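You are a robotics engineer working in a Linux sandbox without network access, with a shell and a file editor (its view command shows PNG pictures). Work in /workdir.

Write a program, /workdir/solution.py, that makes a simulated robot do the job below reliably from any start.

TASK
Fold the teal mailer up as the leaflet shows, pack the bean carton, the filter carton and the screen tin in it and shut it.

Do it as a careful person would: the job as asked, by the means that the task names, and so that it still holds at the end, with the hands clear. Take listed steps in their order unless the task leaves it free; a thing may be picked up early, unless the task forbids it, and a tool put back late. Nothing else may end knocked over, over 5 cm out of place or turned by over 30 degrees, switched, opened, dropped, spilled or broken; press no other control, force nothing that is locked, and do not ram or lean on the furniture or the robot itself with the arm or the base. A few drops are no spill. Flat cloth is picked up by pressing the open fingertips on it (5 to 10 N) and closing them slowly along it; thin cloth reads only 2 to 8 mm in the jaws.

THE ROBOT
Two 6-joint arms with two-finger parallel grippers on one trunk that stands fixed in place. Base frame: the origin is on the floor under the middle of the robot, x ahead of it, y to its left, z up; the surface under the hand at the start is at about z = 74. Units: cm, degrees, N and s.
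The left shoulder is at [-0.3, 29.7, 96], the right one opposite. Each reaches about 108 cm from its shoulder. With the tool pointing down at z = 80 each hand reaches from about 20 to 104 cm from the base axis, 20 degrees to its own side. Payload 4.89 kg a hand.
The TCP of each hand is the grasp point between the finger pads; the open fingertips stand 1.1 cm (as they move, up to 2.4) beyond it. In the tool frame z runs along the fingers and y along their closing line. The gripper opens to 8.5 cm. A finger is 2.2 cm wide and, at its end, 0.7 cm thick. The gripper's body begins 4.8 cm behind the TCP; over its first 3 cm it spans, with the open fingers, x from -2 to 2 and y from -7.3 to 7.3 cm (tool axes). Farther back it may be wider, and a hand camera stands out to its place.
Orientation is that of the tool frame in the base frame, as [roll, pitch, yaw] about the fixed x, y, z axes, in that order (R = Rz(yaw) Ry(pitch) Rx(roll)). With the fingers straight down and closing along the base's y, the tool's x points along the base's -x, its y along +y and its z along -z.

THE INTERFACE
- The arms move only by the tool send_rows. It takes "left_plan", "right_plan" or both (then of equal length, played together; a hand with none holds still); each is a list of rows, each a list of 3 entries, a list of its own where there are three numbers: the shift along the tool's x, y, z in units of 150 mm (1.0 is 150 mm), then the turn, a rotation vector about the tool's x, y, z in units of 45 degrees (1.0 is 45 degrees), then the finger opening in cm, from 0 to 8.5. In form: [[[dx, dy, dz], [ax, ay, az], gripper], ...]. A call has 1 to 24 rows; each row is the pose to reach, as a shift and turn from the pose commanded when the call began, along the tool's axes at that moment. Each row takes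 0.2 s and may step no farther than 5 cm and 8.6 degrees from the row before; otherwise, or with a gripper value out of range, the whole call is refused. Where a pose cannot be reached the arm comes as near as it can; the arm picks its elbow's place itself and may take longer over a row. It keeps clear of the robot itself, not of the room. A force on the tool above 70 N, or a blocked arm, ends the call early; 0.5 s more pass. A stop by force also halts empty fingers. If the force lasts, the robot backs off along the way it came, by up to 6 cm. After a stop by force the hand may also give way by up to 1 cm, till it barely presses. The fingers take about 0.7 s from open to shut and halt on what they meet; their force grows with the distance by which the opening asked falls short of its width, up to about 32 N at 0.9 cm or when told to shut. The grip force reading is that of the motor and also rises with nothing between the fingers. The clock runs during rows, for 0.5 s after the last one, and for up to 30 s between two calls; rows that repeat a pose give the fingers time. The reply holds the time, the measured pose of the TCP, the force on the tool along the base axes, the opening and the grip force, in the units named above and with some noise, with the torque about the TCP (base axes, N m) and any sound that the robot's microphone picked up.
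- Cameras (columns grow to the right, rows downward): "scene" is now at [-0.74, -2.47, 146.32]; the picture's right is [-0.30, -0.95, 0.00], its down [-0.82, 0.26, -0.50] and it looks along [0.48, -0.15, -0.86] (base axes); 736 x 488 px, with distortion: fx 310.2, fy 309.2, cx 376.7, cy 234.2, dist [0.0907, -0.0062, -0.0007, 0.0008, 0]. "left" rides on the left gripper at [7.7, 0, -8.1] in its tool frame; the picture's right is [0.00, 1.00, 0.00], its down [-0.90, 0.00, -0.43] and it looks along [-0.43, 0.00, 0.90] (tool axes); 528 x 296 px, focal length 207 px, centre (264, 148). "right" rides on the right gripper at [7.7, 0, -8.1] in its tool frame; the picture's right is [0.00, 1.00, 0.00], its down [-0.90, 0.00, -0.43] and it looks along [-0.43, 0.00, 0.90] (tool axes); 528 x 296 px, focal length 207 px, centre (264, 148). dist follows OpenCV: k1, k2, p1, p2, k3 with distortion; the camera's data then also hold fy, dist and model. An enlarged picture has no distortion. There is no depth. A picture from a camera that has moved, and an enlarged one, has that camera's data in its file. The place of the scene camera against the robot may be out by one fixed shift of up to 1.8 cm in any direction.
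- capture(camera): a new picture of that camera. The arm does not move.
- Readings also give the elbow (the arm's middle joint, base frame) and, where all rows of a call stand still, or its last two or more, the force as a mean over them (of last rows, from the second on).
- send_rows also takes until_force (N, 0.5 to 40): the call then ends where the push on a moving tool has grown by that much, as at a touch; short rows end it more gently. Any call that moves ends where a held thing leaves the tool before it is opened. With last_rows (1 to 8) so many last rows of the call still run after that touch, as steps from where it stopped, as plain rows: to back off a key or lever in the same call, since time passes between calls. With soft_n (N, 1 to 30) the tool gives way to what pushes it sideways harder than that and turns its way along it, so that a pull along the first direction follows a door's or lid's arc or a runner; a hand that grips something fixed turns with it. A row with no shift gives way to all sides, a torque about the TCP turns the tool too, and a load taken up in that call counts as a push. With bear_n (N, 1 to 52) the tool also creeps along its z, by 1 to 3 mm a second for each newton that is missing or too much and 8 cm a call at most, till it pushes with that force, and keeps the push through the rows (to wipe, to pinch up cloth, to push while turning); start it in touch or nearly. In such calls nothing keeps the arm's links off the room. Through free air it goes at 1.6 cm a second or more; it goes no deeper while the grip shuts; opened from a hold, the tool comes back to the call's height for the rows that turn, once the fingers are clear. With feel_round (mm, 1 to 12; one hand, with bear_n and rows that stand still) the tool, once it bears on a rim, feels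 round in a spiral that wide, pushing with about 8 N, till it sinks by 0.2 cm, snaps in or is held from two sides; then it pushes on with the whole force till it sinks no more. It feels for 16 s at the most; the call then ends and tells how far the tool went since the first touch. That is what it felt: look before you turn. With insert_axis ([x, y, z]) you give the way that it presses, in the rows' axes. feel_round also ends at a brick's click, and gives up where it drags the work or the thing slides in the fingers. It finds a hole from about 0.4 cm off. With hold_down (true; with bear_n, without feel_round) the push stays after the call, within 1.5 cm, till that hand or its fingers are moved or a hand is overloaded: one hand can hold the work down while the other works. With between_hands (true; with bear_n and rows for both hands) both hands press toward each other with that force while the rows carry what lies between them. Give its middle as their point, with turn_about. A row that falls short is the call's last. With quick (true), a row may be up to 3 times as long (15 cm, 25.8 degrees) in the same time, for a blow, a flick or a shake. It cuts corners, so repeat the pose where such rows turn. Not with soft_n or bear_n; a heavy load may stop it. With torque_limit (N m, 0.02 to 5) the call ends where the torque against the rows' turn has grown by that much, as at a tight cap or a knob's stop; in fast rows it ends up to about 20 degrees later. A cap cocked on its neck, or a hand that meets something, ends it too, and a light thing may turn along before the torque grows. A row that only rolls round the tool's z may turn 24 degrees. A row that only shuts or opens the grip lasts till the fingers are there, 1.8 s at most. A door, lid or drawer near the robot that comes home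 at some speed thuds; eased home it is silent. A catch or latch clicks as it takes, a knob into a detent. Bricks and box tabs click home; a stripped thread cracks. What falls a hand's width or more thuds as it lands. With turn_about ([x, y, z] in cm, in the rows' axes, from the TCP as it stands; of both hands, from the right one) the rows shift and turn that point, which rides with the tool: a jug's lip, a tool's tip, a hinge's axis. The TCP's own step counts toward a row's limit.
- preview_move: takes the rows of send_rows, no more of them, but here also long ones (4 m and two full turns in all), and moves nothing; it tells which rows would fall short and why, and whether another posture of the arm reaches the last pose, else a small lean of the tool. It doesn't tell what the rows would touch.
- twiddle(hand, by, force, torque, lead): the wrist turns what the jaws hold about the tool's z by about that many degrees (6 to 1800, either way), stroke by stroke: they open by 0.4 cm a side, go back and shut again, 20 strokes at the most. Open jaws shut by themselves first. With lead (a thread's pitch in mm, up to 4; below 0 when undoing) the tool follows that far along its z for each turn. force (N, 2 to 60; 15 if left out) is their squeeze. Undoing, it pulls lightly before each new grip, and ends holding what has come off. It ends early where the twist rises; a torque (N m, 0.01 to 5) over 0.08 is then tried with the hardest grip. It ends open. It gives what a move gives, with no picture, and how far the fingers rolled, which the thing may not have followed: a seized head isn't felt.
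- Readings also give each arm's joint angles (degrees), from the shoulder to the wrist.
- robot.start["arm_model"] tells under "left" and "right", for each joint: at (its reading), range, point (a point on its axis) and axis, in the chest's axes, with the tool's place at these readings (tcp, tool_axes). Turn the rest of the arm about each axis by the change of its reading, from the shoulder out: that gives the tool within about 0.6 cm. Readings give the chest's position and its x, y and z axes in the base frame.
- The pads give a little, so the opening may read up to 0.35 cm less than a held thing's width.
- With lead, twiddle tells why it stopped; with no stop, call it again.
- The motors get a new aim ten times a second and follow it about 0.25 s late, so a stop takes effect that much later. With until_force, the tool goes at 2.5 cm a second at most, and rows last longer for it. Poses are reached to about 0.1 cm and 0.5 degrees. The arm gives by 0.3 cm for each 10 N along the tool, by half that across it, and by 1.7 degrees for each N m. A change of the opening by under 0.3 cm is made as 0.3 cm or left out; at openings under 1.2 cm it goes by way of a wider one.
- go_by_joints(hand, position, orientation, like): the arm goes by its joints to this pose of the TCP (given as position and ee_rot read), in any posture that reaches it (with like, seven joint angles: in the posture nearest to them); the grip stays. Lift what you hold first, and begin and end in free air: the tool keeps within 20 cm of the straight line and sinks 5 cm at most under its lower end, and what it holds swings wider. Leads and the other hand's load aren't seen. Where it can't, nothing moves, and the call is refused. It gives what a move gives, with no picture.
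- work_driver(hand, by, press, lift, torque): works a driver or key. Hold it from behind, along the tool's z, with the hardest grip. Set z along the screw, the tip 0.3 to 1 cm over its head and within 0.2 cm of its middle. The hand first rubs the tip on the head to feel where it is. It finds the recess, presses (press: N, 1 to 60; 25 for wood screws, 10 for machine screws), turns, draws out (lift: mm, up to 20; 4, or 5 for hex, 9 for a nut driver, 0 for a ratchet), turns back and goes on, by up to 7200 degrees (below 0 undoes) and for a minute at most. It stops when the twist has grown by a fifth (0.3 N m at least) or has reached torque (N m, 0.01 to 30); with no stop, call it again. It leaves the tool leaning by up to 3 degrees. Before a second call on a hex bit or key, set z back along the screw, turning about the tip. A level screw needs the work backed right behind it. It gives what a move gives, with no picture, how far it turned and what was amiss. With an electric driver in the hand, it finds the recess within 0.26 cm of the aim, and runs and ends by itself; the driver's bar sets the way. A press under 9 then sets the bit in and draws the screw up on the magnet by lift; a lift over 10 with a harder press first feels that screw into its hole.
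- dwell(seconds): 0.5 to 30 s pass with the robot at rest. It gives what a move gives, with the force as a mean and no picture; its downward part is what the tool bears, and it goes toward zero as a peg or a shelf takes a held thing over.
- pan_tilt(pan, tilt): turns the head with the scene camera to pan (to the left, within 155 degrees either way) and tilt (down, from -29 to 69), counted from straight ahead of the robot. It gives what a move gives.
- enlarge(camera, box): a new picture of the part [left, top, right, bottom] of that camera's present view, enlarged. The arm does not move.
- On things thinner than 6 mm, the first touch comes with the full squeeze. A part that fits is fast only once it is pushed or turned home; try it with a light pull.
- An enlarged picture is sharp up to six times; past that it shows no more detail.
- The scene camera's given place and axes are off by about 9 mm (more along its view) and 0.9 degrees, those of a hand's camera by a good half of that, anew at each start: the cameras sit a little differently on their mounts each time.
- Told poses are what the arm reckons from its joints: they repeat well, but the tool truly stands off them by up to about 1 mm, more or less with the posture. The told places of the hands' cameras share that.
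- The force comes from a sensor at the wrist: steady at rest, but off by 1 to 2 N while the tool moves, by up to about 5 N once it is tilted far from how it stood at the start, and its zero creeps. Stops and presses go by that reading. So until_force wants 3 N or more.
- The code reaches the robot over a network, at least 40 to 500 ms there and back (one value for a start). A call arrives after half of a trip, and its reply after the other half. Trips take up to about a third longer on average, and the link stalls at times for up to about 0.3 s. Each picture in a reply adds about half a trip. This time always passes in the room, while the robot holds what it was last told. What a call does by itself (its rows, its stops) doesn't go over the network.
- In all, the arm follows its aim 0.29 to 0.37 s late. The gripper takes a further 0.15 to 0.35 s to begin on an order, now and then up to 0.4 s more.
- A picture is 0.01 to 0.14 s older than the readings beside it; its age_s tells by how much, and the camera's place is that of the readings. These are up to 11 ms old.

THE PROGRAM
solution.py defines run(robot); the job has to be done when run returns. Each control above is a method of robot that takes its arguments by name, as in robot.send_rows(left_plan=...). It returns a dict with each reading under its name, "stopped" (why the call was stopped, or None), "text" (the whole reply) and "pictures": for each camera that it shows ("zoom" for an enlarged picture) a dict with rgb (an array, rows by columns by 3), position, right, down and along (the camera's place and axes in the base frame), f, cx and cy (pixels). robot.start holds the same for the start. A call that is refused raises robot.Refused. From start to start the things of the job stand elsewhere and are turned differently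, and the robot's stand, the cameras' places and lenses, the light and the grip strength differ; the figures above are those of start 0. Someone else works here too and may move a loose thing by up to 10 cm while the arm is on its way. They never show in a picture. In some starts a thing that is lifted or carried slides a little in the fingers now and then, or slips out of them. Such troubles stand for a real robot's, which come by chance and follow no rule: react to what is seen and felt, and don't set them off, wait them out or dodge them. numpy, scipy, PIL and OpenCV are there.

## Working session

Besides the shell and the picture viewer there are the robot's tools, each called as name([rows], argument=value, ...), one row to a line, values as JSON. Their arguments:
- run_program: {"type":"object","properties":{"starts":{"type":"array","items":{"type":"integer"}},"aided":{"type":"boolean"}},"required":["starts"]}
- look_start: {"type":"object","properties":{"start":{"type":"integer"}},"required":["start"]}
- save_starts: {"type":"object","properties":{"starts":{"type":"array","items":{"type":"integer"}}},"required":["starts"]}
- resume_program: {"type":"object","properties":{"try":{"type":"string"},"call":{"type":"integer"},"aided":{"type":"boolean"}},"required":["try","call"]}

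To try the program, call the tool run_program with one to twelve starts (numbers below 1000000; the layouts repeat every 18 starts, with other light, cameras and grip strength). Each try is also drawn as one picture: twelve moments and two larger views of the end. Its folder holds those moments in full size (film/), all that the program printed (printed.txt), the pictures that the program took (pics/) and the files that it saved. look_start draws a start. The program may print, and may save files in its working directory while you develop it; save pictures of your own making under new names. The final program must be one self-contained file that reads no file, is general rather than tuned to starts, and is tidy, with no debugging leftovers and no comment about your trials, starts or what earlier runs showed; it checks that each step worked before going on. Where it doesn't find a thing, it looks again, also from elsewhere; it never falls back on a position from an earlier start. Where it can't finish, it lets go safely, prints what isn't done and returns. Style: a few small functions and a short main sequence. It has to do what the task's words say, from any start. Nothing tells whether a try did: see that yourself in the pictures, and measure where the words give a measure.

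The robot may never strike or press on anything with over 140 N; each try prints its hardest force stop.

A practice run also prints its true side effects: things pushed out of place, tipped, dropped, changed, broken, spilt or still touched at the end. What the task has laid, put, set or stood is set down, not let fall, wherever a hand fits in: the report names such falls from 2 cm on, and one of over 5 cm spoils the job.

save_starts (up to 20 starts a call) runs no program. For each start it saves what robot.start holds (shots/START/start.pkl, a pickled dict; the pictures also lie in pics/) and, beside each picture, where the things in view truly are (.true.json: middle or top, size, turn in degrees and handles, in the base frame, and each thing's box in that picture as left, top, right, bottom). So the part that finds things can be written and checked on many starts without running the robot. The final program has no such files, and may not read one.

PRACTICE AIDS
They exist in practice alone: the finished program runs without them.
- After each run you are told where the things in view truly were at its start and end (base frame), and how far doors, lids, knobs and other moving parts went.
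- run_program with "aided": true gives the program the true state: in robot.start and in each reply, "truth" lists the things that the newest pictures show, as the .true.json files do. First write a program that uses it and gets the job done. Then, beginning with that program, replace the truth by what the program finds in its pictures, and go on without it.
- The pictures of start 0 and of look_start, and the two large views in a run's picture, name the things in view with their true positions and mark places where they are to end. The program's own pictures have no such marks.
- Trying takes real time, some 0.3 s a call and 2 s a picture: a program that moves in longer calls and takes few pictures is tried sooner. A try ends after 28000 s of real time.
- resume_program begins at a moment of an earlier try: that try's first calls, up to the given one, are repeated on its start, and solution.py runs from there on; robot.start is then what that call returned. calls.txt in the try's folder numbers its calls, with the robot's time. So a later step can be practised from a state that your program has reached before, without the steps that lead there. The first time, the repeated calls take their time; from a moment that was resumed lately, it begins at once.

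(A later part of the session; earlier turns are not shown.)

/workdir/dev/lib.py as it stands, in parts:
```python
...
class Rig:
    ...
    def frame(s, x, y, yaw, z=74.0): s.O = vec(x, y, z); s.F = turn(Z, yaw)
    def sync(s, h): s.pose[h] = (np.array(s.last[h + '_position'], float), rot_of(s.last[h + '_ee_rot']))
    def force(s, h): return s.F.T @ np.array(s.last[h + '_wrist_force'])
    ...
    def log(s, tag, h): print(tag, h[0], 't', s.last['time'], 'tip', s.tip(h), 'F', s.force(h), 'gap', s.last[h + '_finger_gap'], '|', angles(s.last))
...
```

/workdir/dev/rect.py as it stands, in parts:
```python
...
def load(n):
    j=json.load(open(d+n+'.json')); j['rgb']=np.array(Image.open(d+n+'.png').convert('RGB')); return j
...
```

View /tmp/m.png

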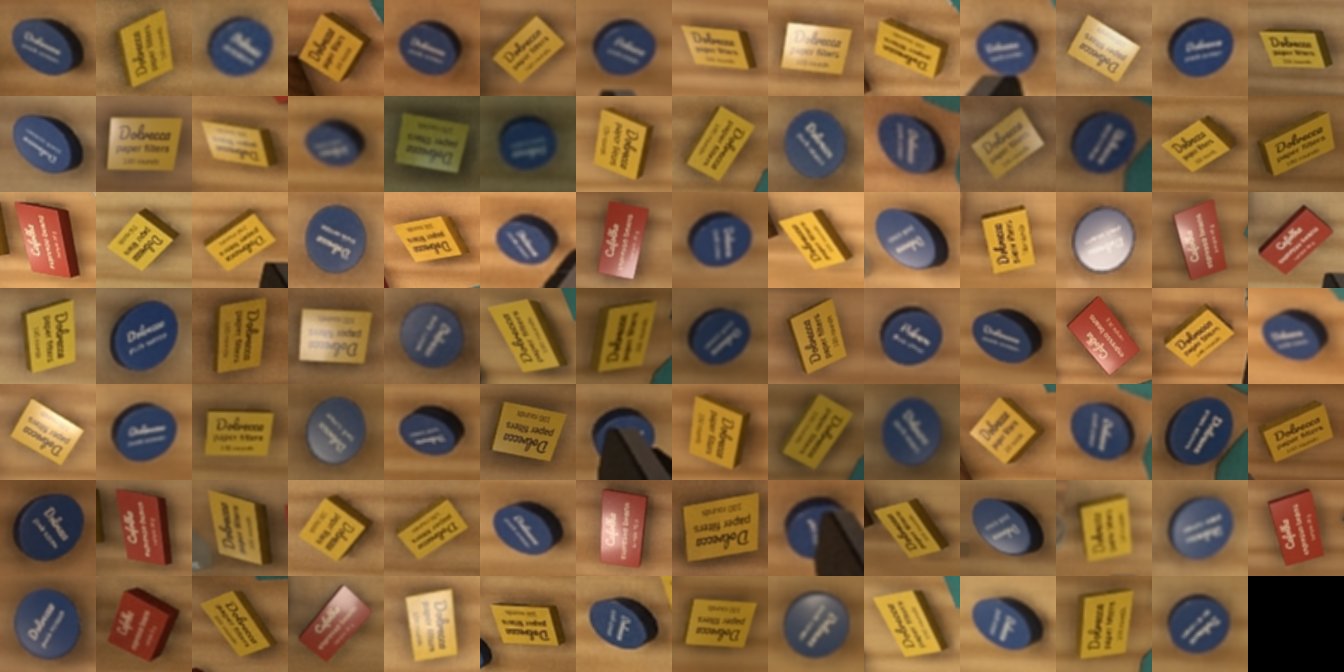

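```bash
mkdir -p /workdir/src; cd /workdir; cat > src/a_head.py <<'E'
"""Fold the teal mailer, pack the two cartons and the tin in it and shut it.

Units are cm, degrees and N. The mailer's frame has its origin on the table under the middle
of the mailer's floor, with x toward the lid and y to the left. A pose of a hand is
(position, orientation, opening); a place of a thing is (x, y, z, yaw) in the base frame.
"""
import re
from collections import namedtuple

import cv2
import numpy as np
from scipy.optimize import least_squares
from scipy.spatial.transform import Rotation

X, Y, Z = np.eye(3)
TABLE = 74.0
SIDE = {'left': 1, 'right': -1}
OTHER = {'left': 'right', 'right': 'left'}


class Missed(Exception):
    """A step did not have its effect."""


def need(fact, otherwise):
    if not fact:
        raise Missed(otherwise)


# ---------------------------------------------------------------- geometry

def vec(*values):
    return np.array(values, float)


def unit(v):
    return np.asarray(v, float) / np.linalg.norm(v)


def sin(deg):
    return np.sin(np.radians(deg))


def cos(deg):
    return np.cos(np.radians(deg))


def turn(axis, deg):
    return Rotation.from_rotvec(unit(axis) * deg, degrees=True).as_matrix()


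def placed(points, place):
    return np.asarray(points, float) @ turn(Z, place[3]).T + place[:3]


def prism(outline, height):
    return np.array([(x, y, z) for x, y in outline for z in (0, height)], float)


def block(length, width, height):
    return prism([(x * length / 2, y * width / 2) for x in (-1, 1) for y in (-1, 1)], height)


def mirrored(outline):
    return [(x, -y) for x, y in outline]


E
cat > src/b_things.py <<'E'
# ---------------------------------------------------------------- the things

Shape = namedtuple('Shape', 'colour solids')
Item = namedtuple('Item', 'name width height half_turn shape')


def panel(*half):
    """A panel of the flat blank that lies across its middle line."""
    return [prism(list(half) + mirrored(half), 0.3)]


def panels(*outline):
    """A left panel of the flat blank and its twin on the right."""
    return [prism(outline, 0.3), prism(mirrored(outline), 0.3)]


EAR = [(6.2, 9.5), (12.9, 9.5), (12.8, 12.3), (11.3, 14.8), (6.2, 14.8)]
STRIPS = panels((-6, 9.8), (6, 9.8), (6, 17.1), (-6, 17.1)) + panels((-5.55, 17.1), (5.55, 17.1), (5.25, 24.7), (-5.25, 24.7))
FRONT = panel((-13.1, 9.5), (-5.9, 9.5)) + panels(*[(-x, y) for x, y in EAR])
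BACK = (panel((5.9, 8.7), (24.67, 8.7)) + panel((24.67, 8), (30, 8), (31.1, 6.5)) + panels(*EAR)
        + panels((13.5, 8.7), (23.9, 8.7), (21.6, 14.8), (18.3, 14.9), (16.6, 14), (14.4, 11.6)))

# The parts of the mailer whose pose is certain at each stage.
BLANK = Shape('teal', FRONT + STRIPS + BACK)
FRONT_UP = Shape('teal', STRIPS + BACK)
WALLS_UP = Shape('teal', STRIPS)
BOX = Shape('teal', [block(12.1, 19.9, 7.6)])
ONE_SIDE_UP = Shape('teal', STRIPS[::2] + [block(12.1, 19.9, 7.6)])

DISC = [(2.8 * cos(a), 2.8 * sin(a)) for a in range(0, 360, 20)]
ITEMS = (Item('bean carton', 5.5, 1.9, 90, Shape('red', [block(9.5, 5.5, 1.9)])),
         Item('filter carton', 5.2, 1.7, 90, Shape('yellow', [block(7.5, 5.2, 1.7)])),
         Item('screen tin', 5.6, 1.7, 0, Shape('blue', [prism(DISC, 1.7)])))


E
cat > src/c_eyes.py <<'E'
# ---------------------------------------------------------------- seeing

WOOD = vec(180, 130, 78)
COLOURS = {'teal': (55, 190, 0.1), 'red': (-20, 20, 0.3), 'yellow': (36, 65, 0.3), 'blue': (205, 300, 0.08)}
MOUNT_ERROR = {'scene': (2.0, 1.0), 'left': (0.5, 0.5), 'right': (0.5, 0.5)}


def hue_and_saturation(rgb):
    hsv = cv2.cvtColor(np.float32(rgb) / 255, cv2.COLOR_RGB2HSV)
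    return (hsv[..., 0] + 30) % 360 - 30, hsv[..., 1] * (hsv[..., 2] > 0.07)


def white_balance(rgb):
    """Channel gains that give the table's wood its standard colour."""
    hue, saturation = hue_and_saturation(rgb)
    wood = rgb[(hue > 15) & (hue < 65) & (saturation > 0.3)]
    return WOOD / np.median(wood, axis=0) if len(wood) else np.ones(3)


class View:
    """A picture with its camera; mount is that camera's error (shift and turn, in its own axes)."""

    def __init__(self, camera, picture, mount, gains):
        self.camera, self.picture, self.mount = camera, picture, mount
        self.axes = np.column_stack([picture[name] for name in ('right', 'down', 'along')])
        self.hue, self.saturation = hue_and_saturation(cv2.GaussianBlur(np.float32(picture['rgb'] * gains), (0, 0), 0.8))
        self.masks = {}

    def project(self, points, mount=None):
        """Pixels of the points, and the pixels that a centimetre spans there."""
        pic, mount = self.picture, self.mount if mount is None else mount
        seen = ((points - pic['position']) @ self.axes - mount[:3]) @ Rotation.from_rotvec(mount[3:], degrees=True).as_matrix()
        depth = np.maximum(seen[..., 2:], 1.0)
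        flat = seen[..., :2] / depth
        r2 = np.minimum((flat ** 2).sum(-1, keepdims=True), 4.0)
        k1, k2 = pic.get('dist', (0, 0))[:2]
        focal = vec(pic['f'], pic.get('fy', pic['f']))
        return vec(pic['cx'], pic['cy']) + focal * flat * (1 + k1 * r2 + k2 * r2 ** 2), pic['f'] / depth

    def shows(self, colour, pixels):
        """1 where a pixel has the colour, -1 where it has another, 0 outside the picture."""
        if colour not in self.masks:
            low, high, least = COLOURS[colour]
            mask = (self.hue > low) & (self.hue < high) & (self.saturation > least)
            self.masks[colour] = np.pad(np.int8(mask) * 2 - 1, 1)
        mask = self.masks[colour]
        column, row = (np.clip(pixels[..., i] + 1, 0, mask.shape[1 - i] - 1).astype(int) for i in (0, 1))
        return mask[row, column]

    def outline(self, shape, place, spacing):
        """Points of the shape along its outline in this view, and the outward directions in the picture."""
        points, normals = [np.zeros((0, 3))], [np.zeros((0, 2))]
        for solid in shape.solids:
            pixels = self.project(placed(solid, place))[0]
            hull = cv2.convexHull(np.float32(pixels), returnPoints=False).ravel()
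            for a, b in zip(hull, np.roll(hull, -1)):
                count = int(round(np.linalg.norm(solid[b] - solid[a]) / spacing))
                along = unit(pixels[b] - pixels[a])
                points.append(solid[a] + np.outer(np.arange(count) + 0.5, solid[b] - solid[a]) / max(count, 1))
                normals.append(np.tile((along[1], -along[0]), (count, 1)))
        return np.vstack(points), np.vstack(normals)

    def edges(self, shape, place, within):
        """Outline points that have an edge of the shape's colour near them, with that edge's pixel and normal."""
        points, normals = self.outline(shape, place, 0.6)
        pixels, scale = self.project(placed(points, place))
        span = normals * np.maximum(within * scale, 2.5)
        profile = self.shows(shape.colour, pixels[:, None] + np.linspace(-1, 1, 41)[:, None] * span[:, None])
        good = (profile[:, :5] > 0).all(1) & (profile[:, -5:] < 0).all(1) & ((np.diff(profile) != 0).sum(1) == 1)
        return points[good], (pixels + profile.mean(1, keepdims=True) * span)[good], normals[good]

    def misfit(self, edges, place, mount=None):
        points, found, normals = edges
        pixels, scale = self.project(placed(points, place), mount)
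        return ((pixels - found) / scale * normals).sum(1)


def search(views, shape, guess, span, turn_span, turn_step):
    """The place near the guess at which most of the shape's outline is seen, to the centimetre."""
    shifts = np.array([(x, y, 0) for x in range(-span, span + 1) for y in range(-span, span + 1)], float)
    best = (-1, guess)
    for yaw in np.arange(-turn_span, turn_span + 1, turn_step):
        place, score = guess + vec(0, 0, 0, yaw), np.zeros(len(shifts))
        for view in views:
            points, normals = view.outline(shape, place, 1.2)
            pixels, scale = view.project(placed(points, place) + shifts[:, None])
            step = 0.8 * scale * normals
            score += ((view.shows(shape.colour, pixels - step) > 0) & (view.shows(shape.colour, pixels + step) < 0)).sum(1)
        if score.max() > best[0]:
            near_best = shifts[score >= 0.95 * score.max()]
            top = shifts[score.argmax()]
            best = (score.max(), place + np.r_[near_best[np.abs(near_best - top).max(1) <= 1].mean(0), 0])
    return best[1]


def refine(views, shape, place, slack=(2, 2, 0.01, 6), calibrate=(), passes=(1.4, 0.9, 0.6)):
    """Fit the place, and the mounts of the cameras to calibrate, to the edges in the views.

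    Returns the place and the length of outline that the views confirm.
    """
    mounts = {view.camera: view.mount for view in views}
    start = np.concatenate([place, *[np.zeros(6) for _ in calibrate]])
    spread = np.concatenate([slack, *[np.repeat(MOUNT_ERROR[camera], 3) for camera in calibrate]])

    def misfits(state):
        trial = dict(zip(calibrate, state[4:].reshape(-1, 6)))
        return np.concatenate([view.misfit(found, state[:4], trial.get(view.camera)) for view, found in zip(views, edges)])

    state = np.concatenate([place, *[mounts[camera] for camera in calibrate]])
    for within in passes:
        edges = [view.edges(shape, state[:4], within) for view in views]
        state = least_squares(lambda s: np.r_[np.arcsinh(misfits(s) / (0.2 * within)), (s - start) / spread], state, loss='soft_l1').x
        for camera, mount in zip(calibrate, state[4:].reshape(-1, 6)):
            mounts[camera][:] = mount
    return state[:4], 0.6 * (np.abs(misfits(state)) < 0.25).sum()


E
cat > /tmp/v1.py <<'E'
import pickle,json,time,sys
from PIL import Image
for f in ('a_head','b_things','c_eyes'): exec(open(f'/workdir/src/{f}.py').read())
np.set_printoptions(precision=2,suppress=True,linewidth=200)
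def T(n):
    seen={}
    for c in ('scene','left','right'):
        for th in json.load(open(f'shots/{n}/pics/000_{c}.true.json'))['things']: seen[th['name']]=th
    return seen
ims=[]
for n in range(36):
    s=pickle.load(open(f'shots/{n}/start.pkl','rb')); t=T(n); p=s['pictures']['scene']
    v=View('scene',p,np.zeros(6),white_balance(p['rgb'])); t0=time.time()
    pl=search([v],BLANK,vec(47,12,74,0),26,40,3)
    pl2,L=refine([v],BLANK,pl,calibrate=['scene'],passes=(2,1.4,0.9,0.6))
    m=t['teal mailer']; tr=vec(*m['centre'][:2],74,m['yaw']+90)
    # calibrate against the truth, then find the items
    v.mount[:3]+= v.axes.T@(tr-pl2)[:3]
    pl3,L3=refine([v],BLANK,tr,slack=(.01,.01,.01,.3),calibrate=['scene'],passes=(2,1.4,0.9,0.6))
    out=''
    for it in ITEMS:
        q=search([v],it.shape,vec(52,-18,74,0),30,it.half_turn,12); q,l=refine([v],it.shape,q)
        th=t[it.name]; out+=f' | {q[:2]-th["centre"][:2]} {(q[3]-th["yaw"]+90)%180-90 if it.half_turn else 0:.0f} {l:.0f}'
    print(n,(pl-tr)[[0,1,3]],(pl2-tr)[[0,1,3]],round(L),round(L3),out,f'{time.time()-t0:.1f}s')
    im=p['rgb']//3; 
    for c,col in (('teal',(0,255,200)),('red',(255,0,0)),('yellow',(255,255,0)),('blue',(60,60,255))):
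        v.shows(c,np.zeros((1,2))); im[v.masks[c][1:-1,1:-1]>0]=col
    ims.append(cv2.resize(im,(368,244),interpolation=cv2.INTER_AREA))
Image.fromarray(np.vstack([np.hstack(ims[i:i+5]) for i in range(0,25,5)])).save('/tmp/m.png')
E
python3 /tmp/v1.py
```

```text
0 [ 0.9 -1.5 -1. ] [ 1.19 -1.8  -0.75] 184 182  | [-0.18  0.13] -0 34 | [ 0.01 -0.88] -1 12 | [-0.1   0.69] 0 7 6.2s
1 [-1.8 -1.2  0. ] [-1.19 -0.23 -0.63] 177 178  | [0.12 0.05] -0 26 | [ 0.62 -0.23] -0 19 | [0.66 0.56] 0 8 6.0s
2 [-0.7  0.4 -1. ] [-0.63  0.21  0.14] 184 184  | [0.02 0.17] -2 24 | [0.67 0.04] 1 18 | [ 0.36 -0.2 ] 0 13 6.2s
3 [-0.8  1.6 -1. ] [-0.9   1.29 -0.17] 167 166  | [-0.19  0.14] 0 29 | [ 0.77 -0.37] 2 15 | [ 0.71 -0.19] 0 10 6.1s
4 [0.7 0.7 0. ] [0.07 0.56 0.2 ] 184 184  | [0.02 0.29] -1 31 | [-0.15  0.11] -0 19 | [0.12 0.24] 0 15 5.8s
5 [2.4 1.9 0. ] [1.7  1.48 0.75] 166 164  | [-0.36  0.09] -1 31 | [ 0.13 -0.11] -2 11 | [1.06 0.14] 0 5 4.6s
6 [-0.7  0.9  0. ] [0.22 0.29 1.52] 175 175  | [-0.13  0.02] -0 29 | [-0.39  0.06] 4 14 | [ 0.8  -1.17] 0 6 4.5s
7 [-0.2 -0.2  1. ] [ 0.1  -0.67  0.34] 188 188  | [-0.06  0.07] 0 32 | [0.19 0.37] -10 11 | [0.73 0.4 ] 0 4 5.1s
8 [ 0.1 -1.8 -2. ] [ 0.68 -1.44 -1.49] 185 185  | [0.09 0.21] -0 33 | [0.1  0.36] 9 10 | [0.12 0.16] 0 12 4.8s
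9 [0.5 1.4 0. ] [0.13 1.24 0.33] 185 185  | [-0.22  0.07] -1 32 | [ 0.75 -0.33] -4 17 | [-1.29  0.26] 0 4 4.9s
10 [-0.3 -0.1 -1. ] [-0.32  0.37 -0.66] 182 182  | [-0.08  0.19] 1 29 | [ 1.01 -0.52] 9 11 | [ 1.   -0.11] 0 8 5.0s
11 [ 0.1  0.9 -1. ] [-0.23  0.45 -0.07] 180 181  | [0.14 0.28] 0 30 | [0.51 0.11] -5 16 | [0.16 0.2 ] 0 13 5.3s
12 [ 1.9  1.8 -1. ] [0.33 0.88 0.78] 180 181  | [-0.09  0.31] -1 30 | [ 0.36 -0.2 ] -7 13 | [-0.62 -0.01] 0 5 4.6s
13 [-1.1  1.2  0. ] [-1.66  0.38 -0.31] 179 179  | [0.13 0.23] -0 28 | [ 0.41 -0.36] 3 13 | [0.74 0.48] 0 7 5.6s
14 [-0.3 -0.3  3. ] [-0.92  0.16  1.46] 180 180  | [-0.   -0.07] -1 26 | [ 0.64 -0.02] -7 14 | [-0.47 -0.18] 0 4 4.7s
15 [ 0.  -0.9  0. ] [ 0.31 -0.13 -0.06] 174 173  | [0.11 0.12] 1 32 | [0.89 0.12] -5 13 | [ -6.1 -38.2] 0 0 4.6s
16 [ 0.2 -0.4  2. ] [ 0.38 -0.07  0.44] 179 179  | [-0.16  0.15] -0 31 | [0.56 0.05] -1 18 | [0.81 0.07] 0 7 4.8s
17 [1.3 2.6 0. ] [0.53 2.1  0.96] 186 186  | [-0.09  0.25] 0 31 | [0.53 0.11] -5 14 | [0.36 0.07] 0 11 4.7s
18 [ 1.4 -1.  -1. ] [ 1.09 -1.54  0.39] 184 184  | [-0.13  0.12] 0 32 | [ 0.28 -0.22] 10 11 | [-0.52  0.03] 0 11 5.9s
19 [ 0.2 -2.2  0. ] [-0.78 -1.29 -1.04] 183 183  | [0.1 0.1] 1 26 | [ 0.89 -0.41] 1 20 | [-0.33 -0.28] 0 4 5.6s
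20 [ 2.3  1.4 -1. ] [ 2.26  1.01 -0.74] 185 186  | [-0.26  0.02] -0 32 | [ 0.87 -0.14] -4 14 | [ 0.43 -0.18] 0 13 5.0s
21 [ 1.2  1.6 -1. ] [ 0.67  0.85 -0.43] 175 175  | [-0.27  0.14] -0 30 | [ 0.74 -0.43] -1 17 | [0.81 0.26] 0 7 4.5s
22 [0.7 0.7 0. ] [-0.16 -0.12  0.86] 187 186  | [0.1  0.13] -1 29 | [0.82 0.06] 0 19 | [0.17 0.2 ] 0 14 5.4s
23 [2.4 1.9 0. ] [1.78 1.49 0.42] 170 170  | [-0.33  0.17] 0 31 | [0.7  0.23] -3 13 | [1.01 0.2 ] 0 7 4.5s
24 [ 0.3 -1.1  0. ] [-0.04 -1.36  0.07] 178 178  | [-0.2   0.21] -0 29 | [ 0.48 -0.34] 2 19 | [-0.27  0.54] 0 8 4.5s
25 [-1.2  0.8  1. ] [-1.02  0.67 -0.25] 182 182  | [-0.1  0.1] 1 31 | [ 0.19 -0.13] -9 11 | [0.91 0.38] 0 8 5.4s
26 [-2.   0.7  1. ] [-1.05  0.55  0.72] 175 175  | [0.24 0.13] -0 32 | [0.38 0.02] -12 7 | [1.09 0.43] 0 8 5.1s
27 [1.  0.4 0. ] [0.62 0.06 0.62] 190 189  | [-0.13  0.11] 0 31 | [ 0.31 -0.13] -3 17 | [ 0.34 -0.36] 0 9 5.4s
28 [1.7 0.9 2. ] [2.05 1.33 0.86] 184 184  | [-0.06  0.11] 0 32 | [ 0.68 -0.46] 4 19 | [ 0.49 -0.59] 0 9 5.7s
29 [ 2.1 -0.1  2. ] [1.79 0.17 0.5 ] 172 172  | [0.21 0.27] -0 28 | [0.74 0.1 ] -2 13 | [1.46 0.82] 0 7 4.6s
30 [-0.6 -0.2  2. ] [-0.68 -0.12  0.53] 175 176  | [-0.15  0.27] 0 32 | [ 0.66 -0.25] -8 10 | [ 0.36 -0.61] 0 5 4.6s
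31 [-0.1  0.2  0. ] [ 0.   -0.16  1.31] 181 181  | [0.11 0.26] -1 29 | [ 0.7  -0.14] 1 18 | [0.48 0.04] 0 11 4.3s
32 [1.2 0.2 0. ] [1.34 0.04 0.67] 175 175  | [ 0.16 -0.24] -1 29 | [ 0.84 -0.13] -9 11 | [ 0.01 -0.04] 0 11 4.2s
33 [-1.   0.1  0. ] [-1.36  0.11  0.61] 184 184  | [0.16 0.1 ] 1 32 | [0.83 0.11] -6 16 | [ -6.1 -38.2] 0 0 4.2s
34 [1.2 1.6 2. ] [0.58 1.43 0.7 ] 182 182  | [-0.19  0.17] -1 32 | [-0.35  0.01] 2 17 | [0.65 0.23] 0 5 4.5s
35 [ 2.3 -0.4  0. ] [ 1.04 -0.67  0.24] 185 185  | [-0.05  0.25] -1 29 | [0.05 0.01] -2 17 | [ 0.03 -0.34] 0 4 4.8s
```

View /tmp/m.png

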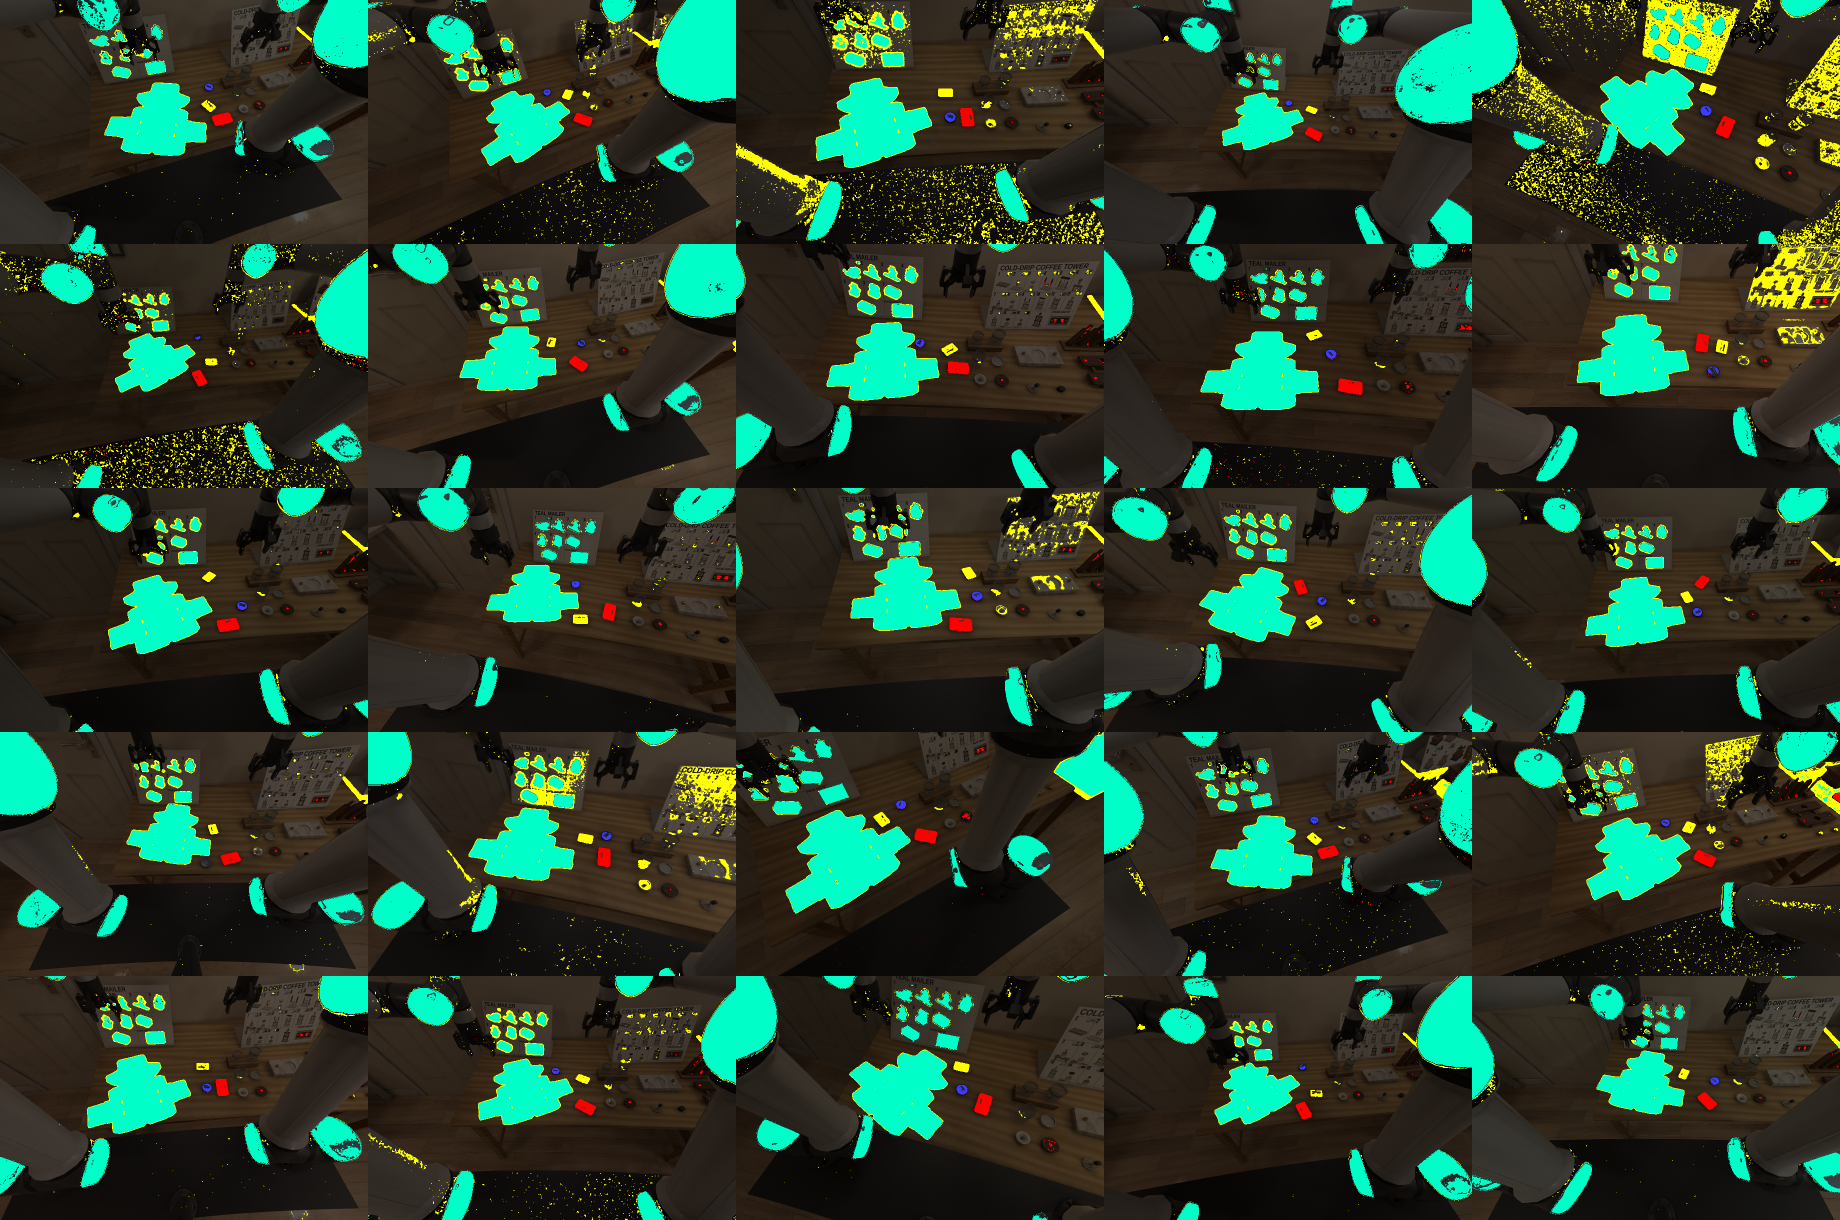

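```bash
cd /workdir; cat > /tmp/v2.py <<'E'
import pickle,json,time,sys
from PIL import Image
for f in ('a_head','b_things','c_eyes'): exec(open(f'/workdir/src/{f}.py').read())
np.set_printoptions(precision=2,suppress=True,linewidth=200)
def T(n):
    seen={}
    for c in ('scene','left','right'):
        for th in json.load(open(f'shots/{n}/pics/000_{c}.true.json'))['things']: seen[th['name']]=th
    return seen
D={}
for n in range(36):
    s=pickle.load(open(f'shots/{n}/start.pkl','rb')); t=T(n)
    for c in ('scene','left','right'):
        p=s['pictures'][c]; g=white_balance(p['rgb']); v=View(c,p,np.zeros(6),g); im=cv2.GaussianBlur(np.float32(p['rgb']*g),(0,0),0.8)
        for th in json.load(open(f'shots/{n}/pics/000_{c}.true.json'))['things']:
            for it in ITEMS:
                if th['name']!=it.name: continue
                l,tp,r,b=th['box']
                if l<=2 or tp<=2 or r>=im.shape[1]-3 or b>=im.shape[0]-3: continue
                px=v.project(placed(it.shape.solids[0],vec(*th['centre'][:2],74,th['yaw'])))[0]
                px+=vec(l+r,tp+b)/2-(px.min(0)+px.max(0))/2-0.5
                def fill(q): m=np.zeros(im.shape[:2],'u1'); cv2.fillConvexPoly(m,np.int32(cv2.convexHull(np.float32(q))*16),1,8,4); return m
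                al,top=fill(px),fill(px[1::2]); k=np.ones((3,3),'u1')
                D.setdefault(it.name+' top',[]).append(im[(cv2.erode(top,k)-cv2.erode(top,k,iterations=3))>0])
                D.setdefault(it.name+' side',[]).append(im[(cv2.erode(al,k)>0)&(cv2.dilate(top,k)==0)])
                D.setdefault('wood',[]).append(im[(cv2.dilate(al,k,iterations=5)-cv2.dilate(al,k,iterations=2))>0])
        if c=='scene':
            m=(v.hue>140)&(v.hue<230)&(v.saturation>0.15); m=cv2.erode(m.astype('u1'),np.ones((3,3),'u1'))
            th=t['teal mailer']; q=v.project(placed(np.vstack(BLANK.solids),vec(*th['centre'][:2],74,th['yaw']+90)))[0]
            inside=np.zeros_like(m); cv2.fillConvexPoly(inside,np.int32(cv2.convexHull(np.float32(q))),1)
            D.setdefault('teal',[]).append(im[(m>0)&(inside>0)]); D.setdefault('caps',[]).append(im[(m>0)&(cv2.dilate(inside,np.ones((41,41),'u1'))==0)])
ims=[]
for k,v in D.items():
    v=np.vstack(v)+4; a,b=np.log(v[:,0]/v[:,1]),np.log(v[:,2]/v[:,1])
    H=np.histogram2d(-b,a,bins=(300,300),range=((-1.2,1.8),(-1.3,1.7)))[0]; H=np.uint8(255*(H/H.max())**0.35); im=cv2.applyColorMap(H,cv2.COLORMAP_INFERNO)[...,::-1].copy()
    for x in np.arange(-1,1.6,.5): cv2.line(im,(int((x+1.3)*100),0),(int((x+1.3)*100),300),(70,70,70) if x else (0,160,0),1)
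    for y in np.arange(-1.5,1.1,.5): cv2.line(im,(0,int((1.2-y)*100)),(300,int((1.2-y)*100)),(70,70,70) if y else (0,160,0),1)
    cv2.putText(im,k,(5,15),0,0.5,(255,255,255)); ims.append(cv2.resize(im,(450,450)))
    print(k,np.percentile(a,[2,10,50,90,98]),np.percentile(b,[2,10,50,90,98]),np.percentile(v.max(1),[2,50]))
Image.fromarray(np.vstack([np.hstack(ims[i:i+3]) for i in range(0,9,3)])).save('/tmp/m.png')
E
python3 /tmp/v2.py
```

```text
Traceback (most recent call last):
  File "/tmp/v2.py", line 18, in <module>
    l,tp,r,b=th['box']
             ~~^^^^^^^
KeyError: 'box'
```

View /tmp/m.png

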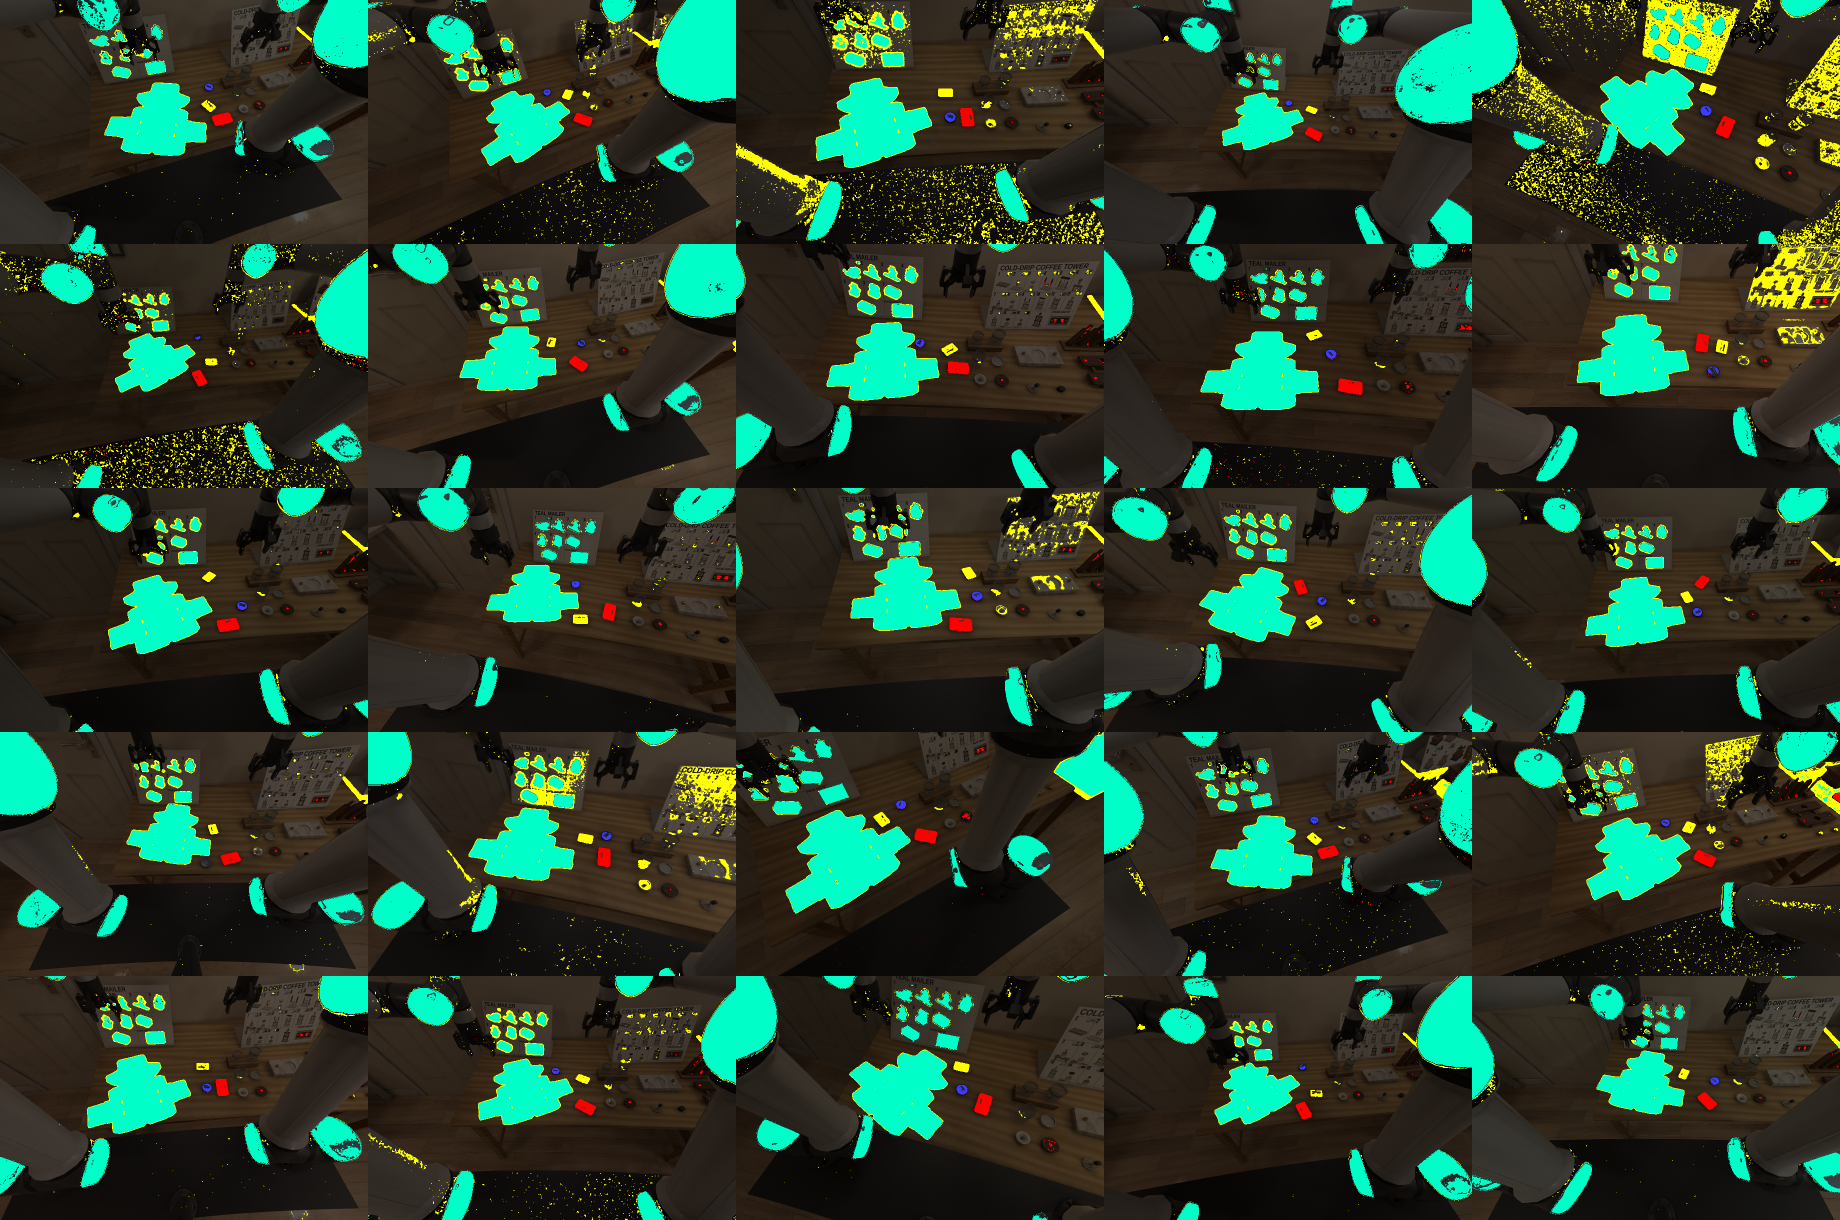

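```bash
cd /workdir; sed -i "s/if th\['name'\]!=it.name: continue/if th['name']!=it.name or 'box' not in th: continue/; s#/tmp/m.png#/tmp/chroma.png#" /tmp/v2.py; python3 /tmp/v2.py
```

```text
bean carton top [0.28 0.61 0.87 1.01 1.07] [-0.65 -0.59 -0.45 -0.26 -0.11] [163.23 202.46]
bean carton side [0.51 0.78 1.07 1.21 1.28] [-1.06 -0.96 -0.76 -0.6  -0.52] [ 82.95 100.78]
wood [0.28 0.3  0.34 0.39 0.42] [-0.7  -0.65 -0.56 -0.46 -0.41] [133.23 195.81]
filter carton top [0.19 0.25 0.28 0.33 0.35] [-1.28 -1.17 -1.02 -0.71 -0.35] [191.74 244.25]
filter carton side [0.32 0.33 0.41 0.46 0.48] [-1.78 -1.57 -1.27 -0.93 -0.76] [ 95.2  130.76]
screen tin top [-0.26 -0.18 -0.05  0.12  0.21] [-0.17 -0.03  0.17  0.32  0.37] [ 82.74 110.74]
screen tin side [0.03 0.1  0.24 0.34 0.39] [-0.46 -0.38 -0.12  0.09  0.17] [38.74 58.22]
teal [-0.59 -0.56 -0.51 -0.46 -0.43] [-0.28 -0.26 -0.23 -0.18 -0.17] [101.51 126.03]
caps [-0.57 -0.52 -0.19 -0.17 -0.16] [-0.29 -0.22 -0.06 -0.01  0.01] [ 87.91 142.3 ]
```

View /tmp/chroma.png

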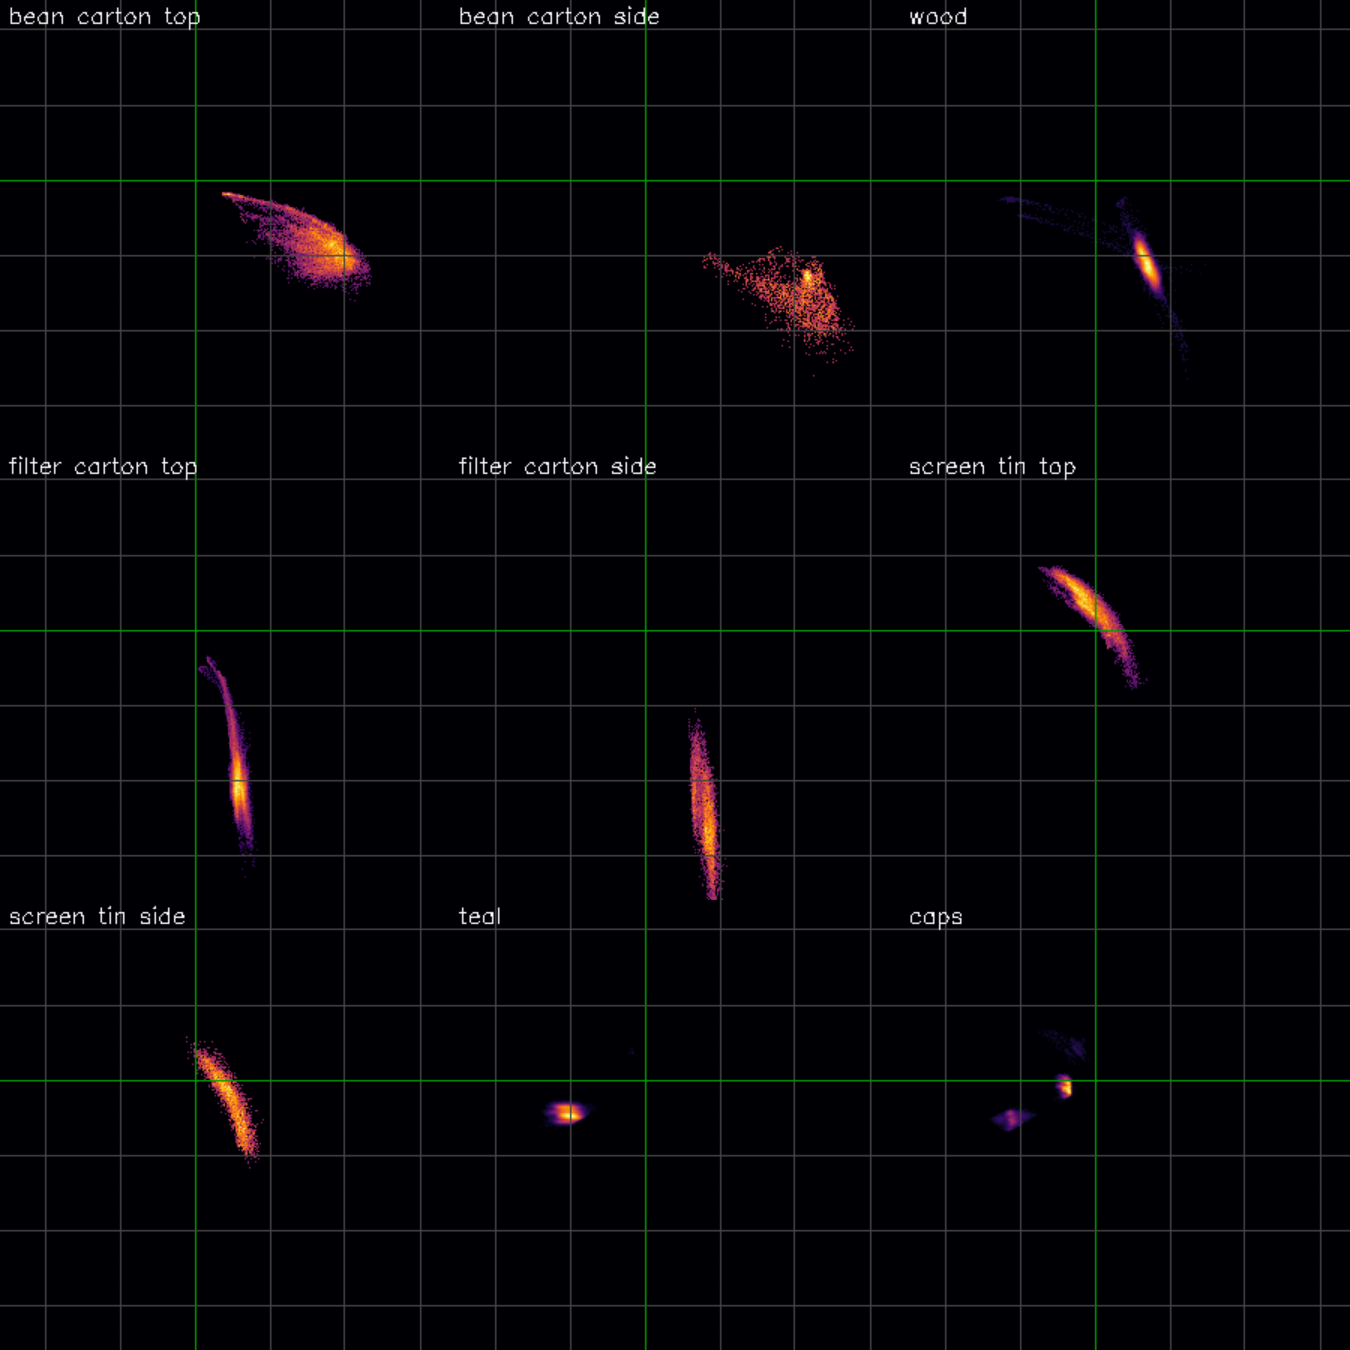

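```bash
cd /workdir; python3 - <<'E'
s=open('src/c_eyes.py').read()
a=s.index("COLOURS = "); b=s.index("class View")
s=s[:a]+'''MOUNT_ERROR = {'scene': (2.0, 1.0), 'left': (0.5, 0.5), 'right': (0.5, 0.5)}
# Tests on log(red / green) and log(blue / green) of a balanced picture.
COLOURS = {'teal': lambda r, b: (r < 0.02) & (b < -0.1) & (b > -0.7),
           'red': lambda r, b: r + 0.36 * b > 0.32,
           'yellow': lambda r, b: (r + 0.36 * b < 0.05) & (b < -0.58) & (r > -0.2),
           'blue': lambda r, b: (b > -0.14) & (r > -0.33) & (r < 0.4)}


def white_balance(rgb):
    """Channel gains that give the table's wood its standard colour."""
    hsv = cv2.cvtColor(np.float32(rgb) / 255, cv2.COLOR_RGB2HSV)
    wood = rgb[(hsv[..., 0] > 15) & (hsv[..., 0] < 65) & (hsv[..., 1] > 0.3) & (hsv[..., 2] > 0.1)]
    return WOOD / np.median(wood, axis=0) if len(wood) else np.ones(3)


'''+s[b:]
s=s.replace('''        self.hue, self.saturation = hue_and_saturation(cv2.GaussianBlur(np.float32(picture['rgb'] * gains), (0, 0), 0.8))
        self.masks = {}
''','''        rgb = cv2.GaussianBlur(np.float32(picture['rgb'] * gains), (0, 0), 1.0) + 4
        chroma = np.log(rgb[..., 0] / rgb[..., 1]), np.log(rgb[..., 2] / rgb[..., 1])
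        self.masks = {name: np.pad(np.int8(test(*chroma) & (rgb.max(-1) > 25)) * 2 - 1, 1) for name, test in COLOURS.items()}
''')
s=s.replace('''        if colour not in self.masks:
            low, high, least = COLOURS[colour]
            mask = (self.hue > low) & (self.hue < high) & (self.saturation > least)
            self.masks[colour] = np.pad(np.int8(mask) * 2 - 1, 1)
''','')
open('src/c_eyes.py','w').write(s)
E
sed -i 's/range(36)/range(0,36)/; s#range(0,25,5)#range(10,20,5)#; s#/tmp/m.png#/tmp/masks.png#' /tmp/v1.py; python3 /tmp/v1.py | cut -d']' -f3-
```

```text
 181 181  | [-0.18  0.12] 0 26 | [ 0.02 -0.12] 1 24 | [ 0.05 -0.29] 0 20 6.0s
 172 171  | [0.11 0.07] -1 31 | [0.18 0.1 ] -2 26 | [0.14 0.04] 0 21 6.0s
 182 181  | [-0.23  0.13] -1 34 | [-0.01  0.15] 3 25 | [-0.06  0.05] 0 23 6.1s
 164 164  | [-0.29  0.12] -1 32 | [ 0.14 -0.01] -2 26 | [ 0.17 -0.22] 0 19 5.2s
 183 184  | [0.01 0.25] 0 34 | [0.04 0.11] 0 26 | [0.1  0.22] 0 23 5.1s
 160 160  | [-0.39  0.06] 1 28 | [-0.26  0.08] 1 22 | [-0.11 -0.25] 0 19 4.8s
 173 173  | [-0.05  0.05] -1 29 | [ 0.04 -0.15] -0 26 | [ 0.09 -0.3 ] 0 21 4.8s
 188 189  | [-0.08  0.07] 0 31 | [0.09 0.01] -1 27 | [0.07 0.09] 0 20 4.9s
 185 186  | [0.1  0.17] 0 34 | [0.05 0.11] 0 26 | [0.1  0.15] 0 23 5.3s
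 184 184  | [-0.19 -0.01] 1 30 | [-0.03 -0.1 ] -1 28 | [-0.18  0.11] 0 22 5.0s
 180 180  | [-0.11  0.16] 0 34 | [ 0.21 -0.06] -0 28 | [-0.02  0.09] 0 18 4.9s
 179 179  | [0.13 0.3 ] 1 30 | [0.17 0.09] 1 25 | [0.23 0.23] 0 23 5.6s
 180 180  | [-0.13  0.36] -0 34 | [-0.1  -0.02] 0 26 | [-0.12  0.06] 0 22 5.2s
 176 178  | [0.08 0.23] 1 32 | [0.21 0.07] 3 21 | [0.31 0.13] 0 23 5.7s
 178 176  | [ 0.23 -0.13] -2 28 | [ 0.14 -0.06] -1 25 | [ 0.07 -0.03] 0 20 6.3s
 176 176  | [0.08 0.07] -0 34 | [0.19 0.1 ] -1 26 | [ 0.12 -0.  ] 0 20 6.4s
 181 181  | [-0.18  0.13] -0 34 | [-0.01  0.  ] -0 26 | [ 0.03 -0.15] 0 21 6.3s
 185 185  | [-0.07  0.3 ] -1 33 | [0.09 0.12] -1 29 | [ 0.02 -0.01] 0 20 6.4s
 184 184  | [-0.13  0.07] 0 31 | [ 0.06 -0.06] -0 25 | [ 0.02 -0.13] 0 20 5.6s
 182 182  | [0.07 0.15] -0 34 | [0.23 0.14] -0 26 | [0.16 0.13] 0 18 5.0s
 184 184  | [-0.21 -0.01] -0 31 | [ 0.15 -0.06] 1 26 | [-0.07 -0.08] 0 23 4.8s
 174 174  | [-0.26  0.17] -1 33 | [ 0.02 -0.05] -2 29 | [ 0.06 -0.14] 0 22 5.0s
 184 186  | [0.09 0.13] 0 31 | [0.1  0.06] -1 26 | [0.22 0.09] 0 22 5.0s
 167 168  | [-0.47  0.15] 1 28 | [-0.46  0.05] -4 22 | [-0.07 -0.24] 0 19 5.3s
 171 171  | [-0.26  0.23] -1 33 | [-0.14 -0.1 ] -1 26 | [-0.23 -0.01] 0 22 5.3s
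 182 181  | [-0.1   0.01] 0 29 | [ 0.01 -0.03] -0 28 | [ 0.18 -0.02] 0 20 5.4s
 173 174  | [0.22 0.12] 1 30 | [0.32 0.18] 1 24 | [0.34 0.09] 0 22 5.7s
 188 188  | [-0.09  0.05] 0 33 | [-0.09  0.01] -0 28 | [-0.07  0.14] 0 25 4.6s
 184 182  | [-0.08  0.04] -0 33 | [ 0.1  -0.06] -1 28 | [-0.15  0.13] 0 21 4.9s
 173 173  | [0.12 0.2 ] 1 30 | [0.18 0.03] 1 27 | [0.36 0.22] 0 20 6.2s
 171 170  | [-0.16  0.24] -0 34 | [-0.05 -0.05] -0 29 | [-0.1   0.06] 0 23 6.3s
 178 178  | [0.14 0.27] 0 33 | [0.39 0.16] 1 28 | [0.37 0.07] 0 22 6.5s
 175 175  | [ 0.08 -0.14] -2 29 | [ 0.14 -0.03] -1 29 | [ 0.02 -0.03] 0 22 6.4s
 180 179  | [0.09 0.14] 0 34 | [0.3  0.01] -0 27 | [ 0.13 -0.03] 0 24 6.5s
 179 178  | [-0.23  0.14] 0 32 | [-0.   -0.04] -1 28 | [-0.02 -0.02] 0 22 5.4s
 182 184  | [-0.04  0.2 ] -0 32 | [0.16 0.02] 1 28 | [ 0.18 -0.15] 0 21 4.7s
```

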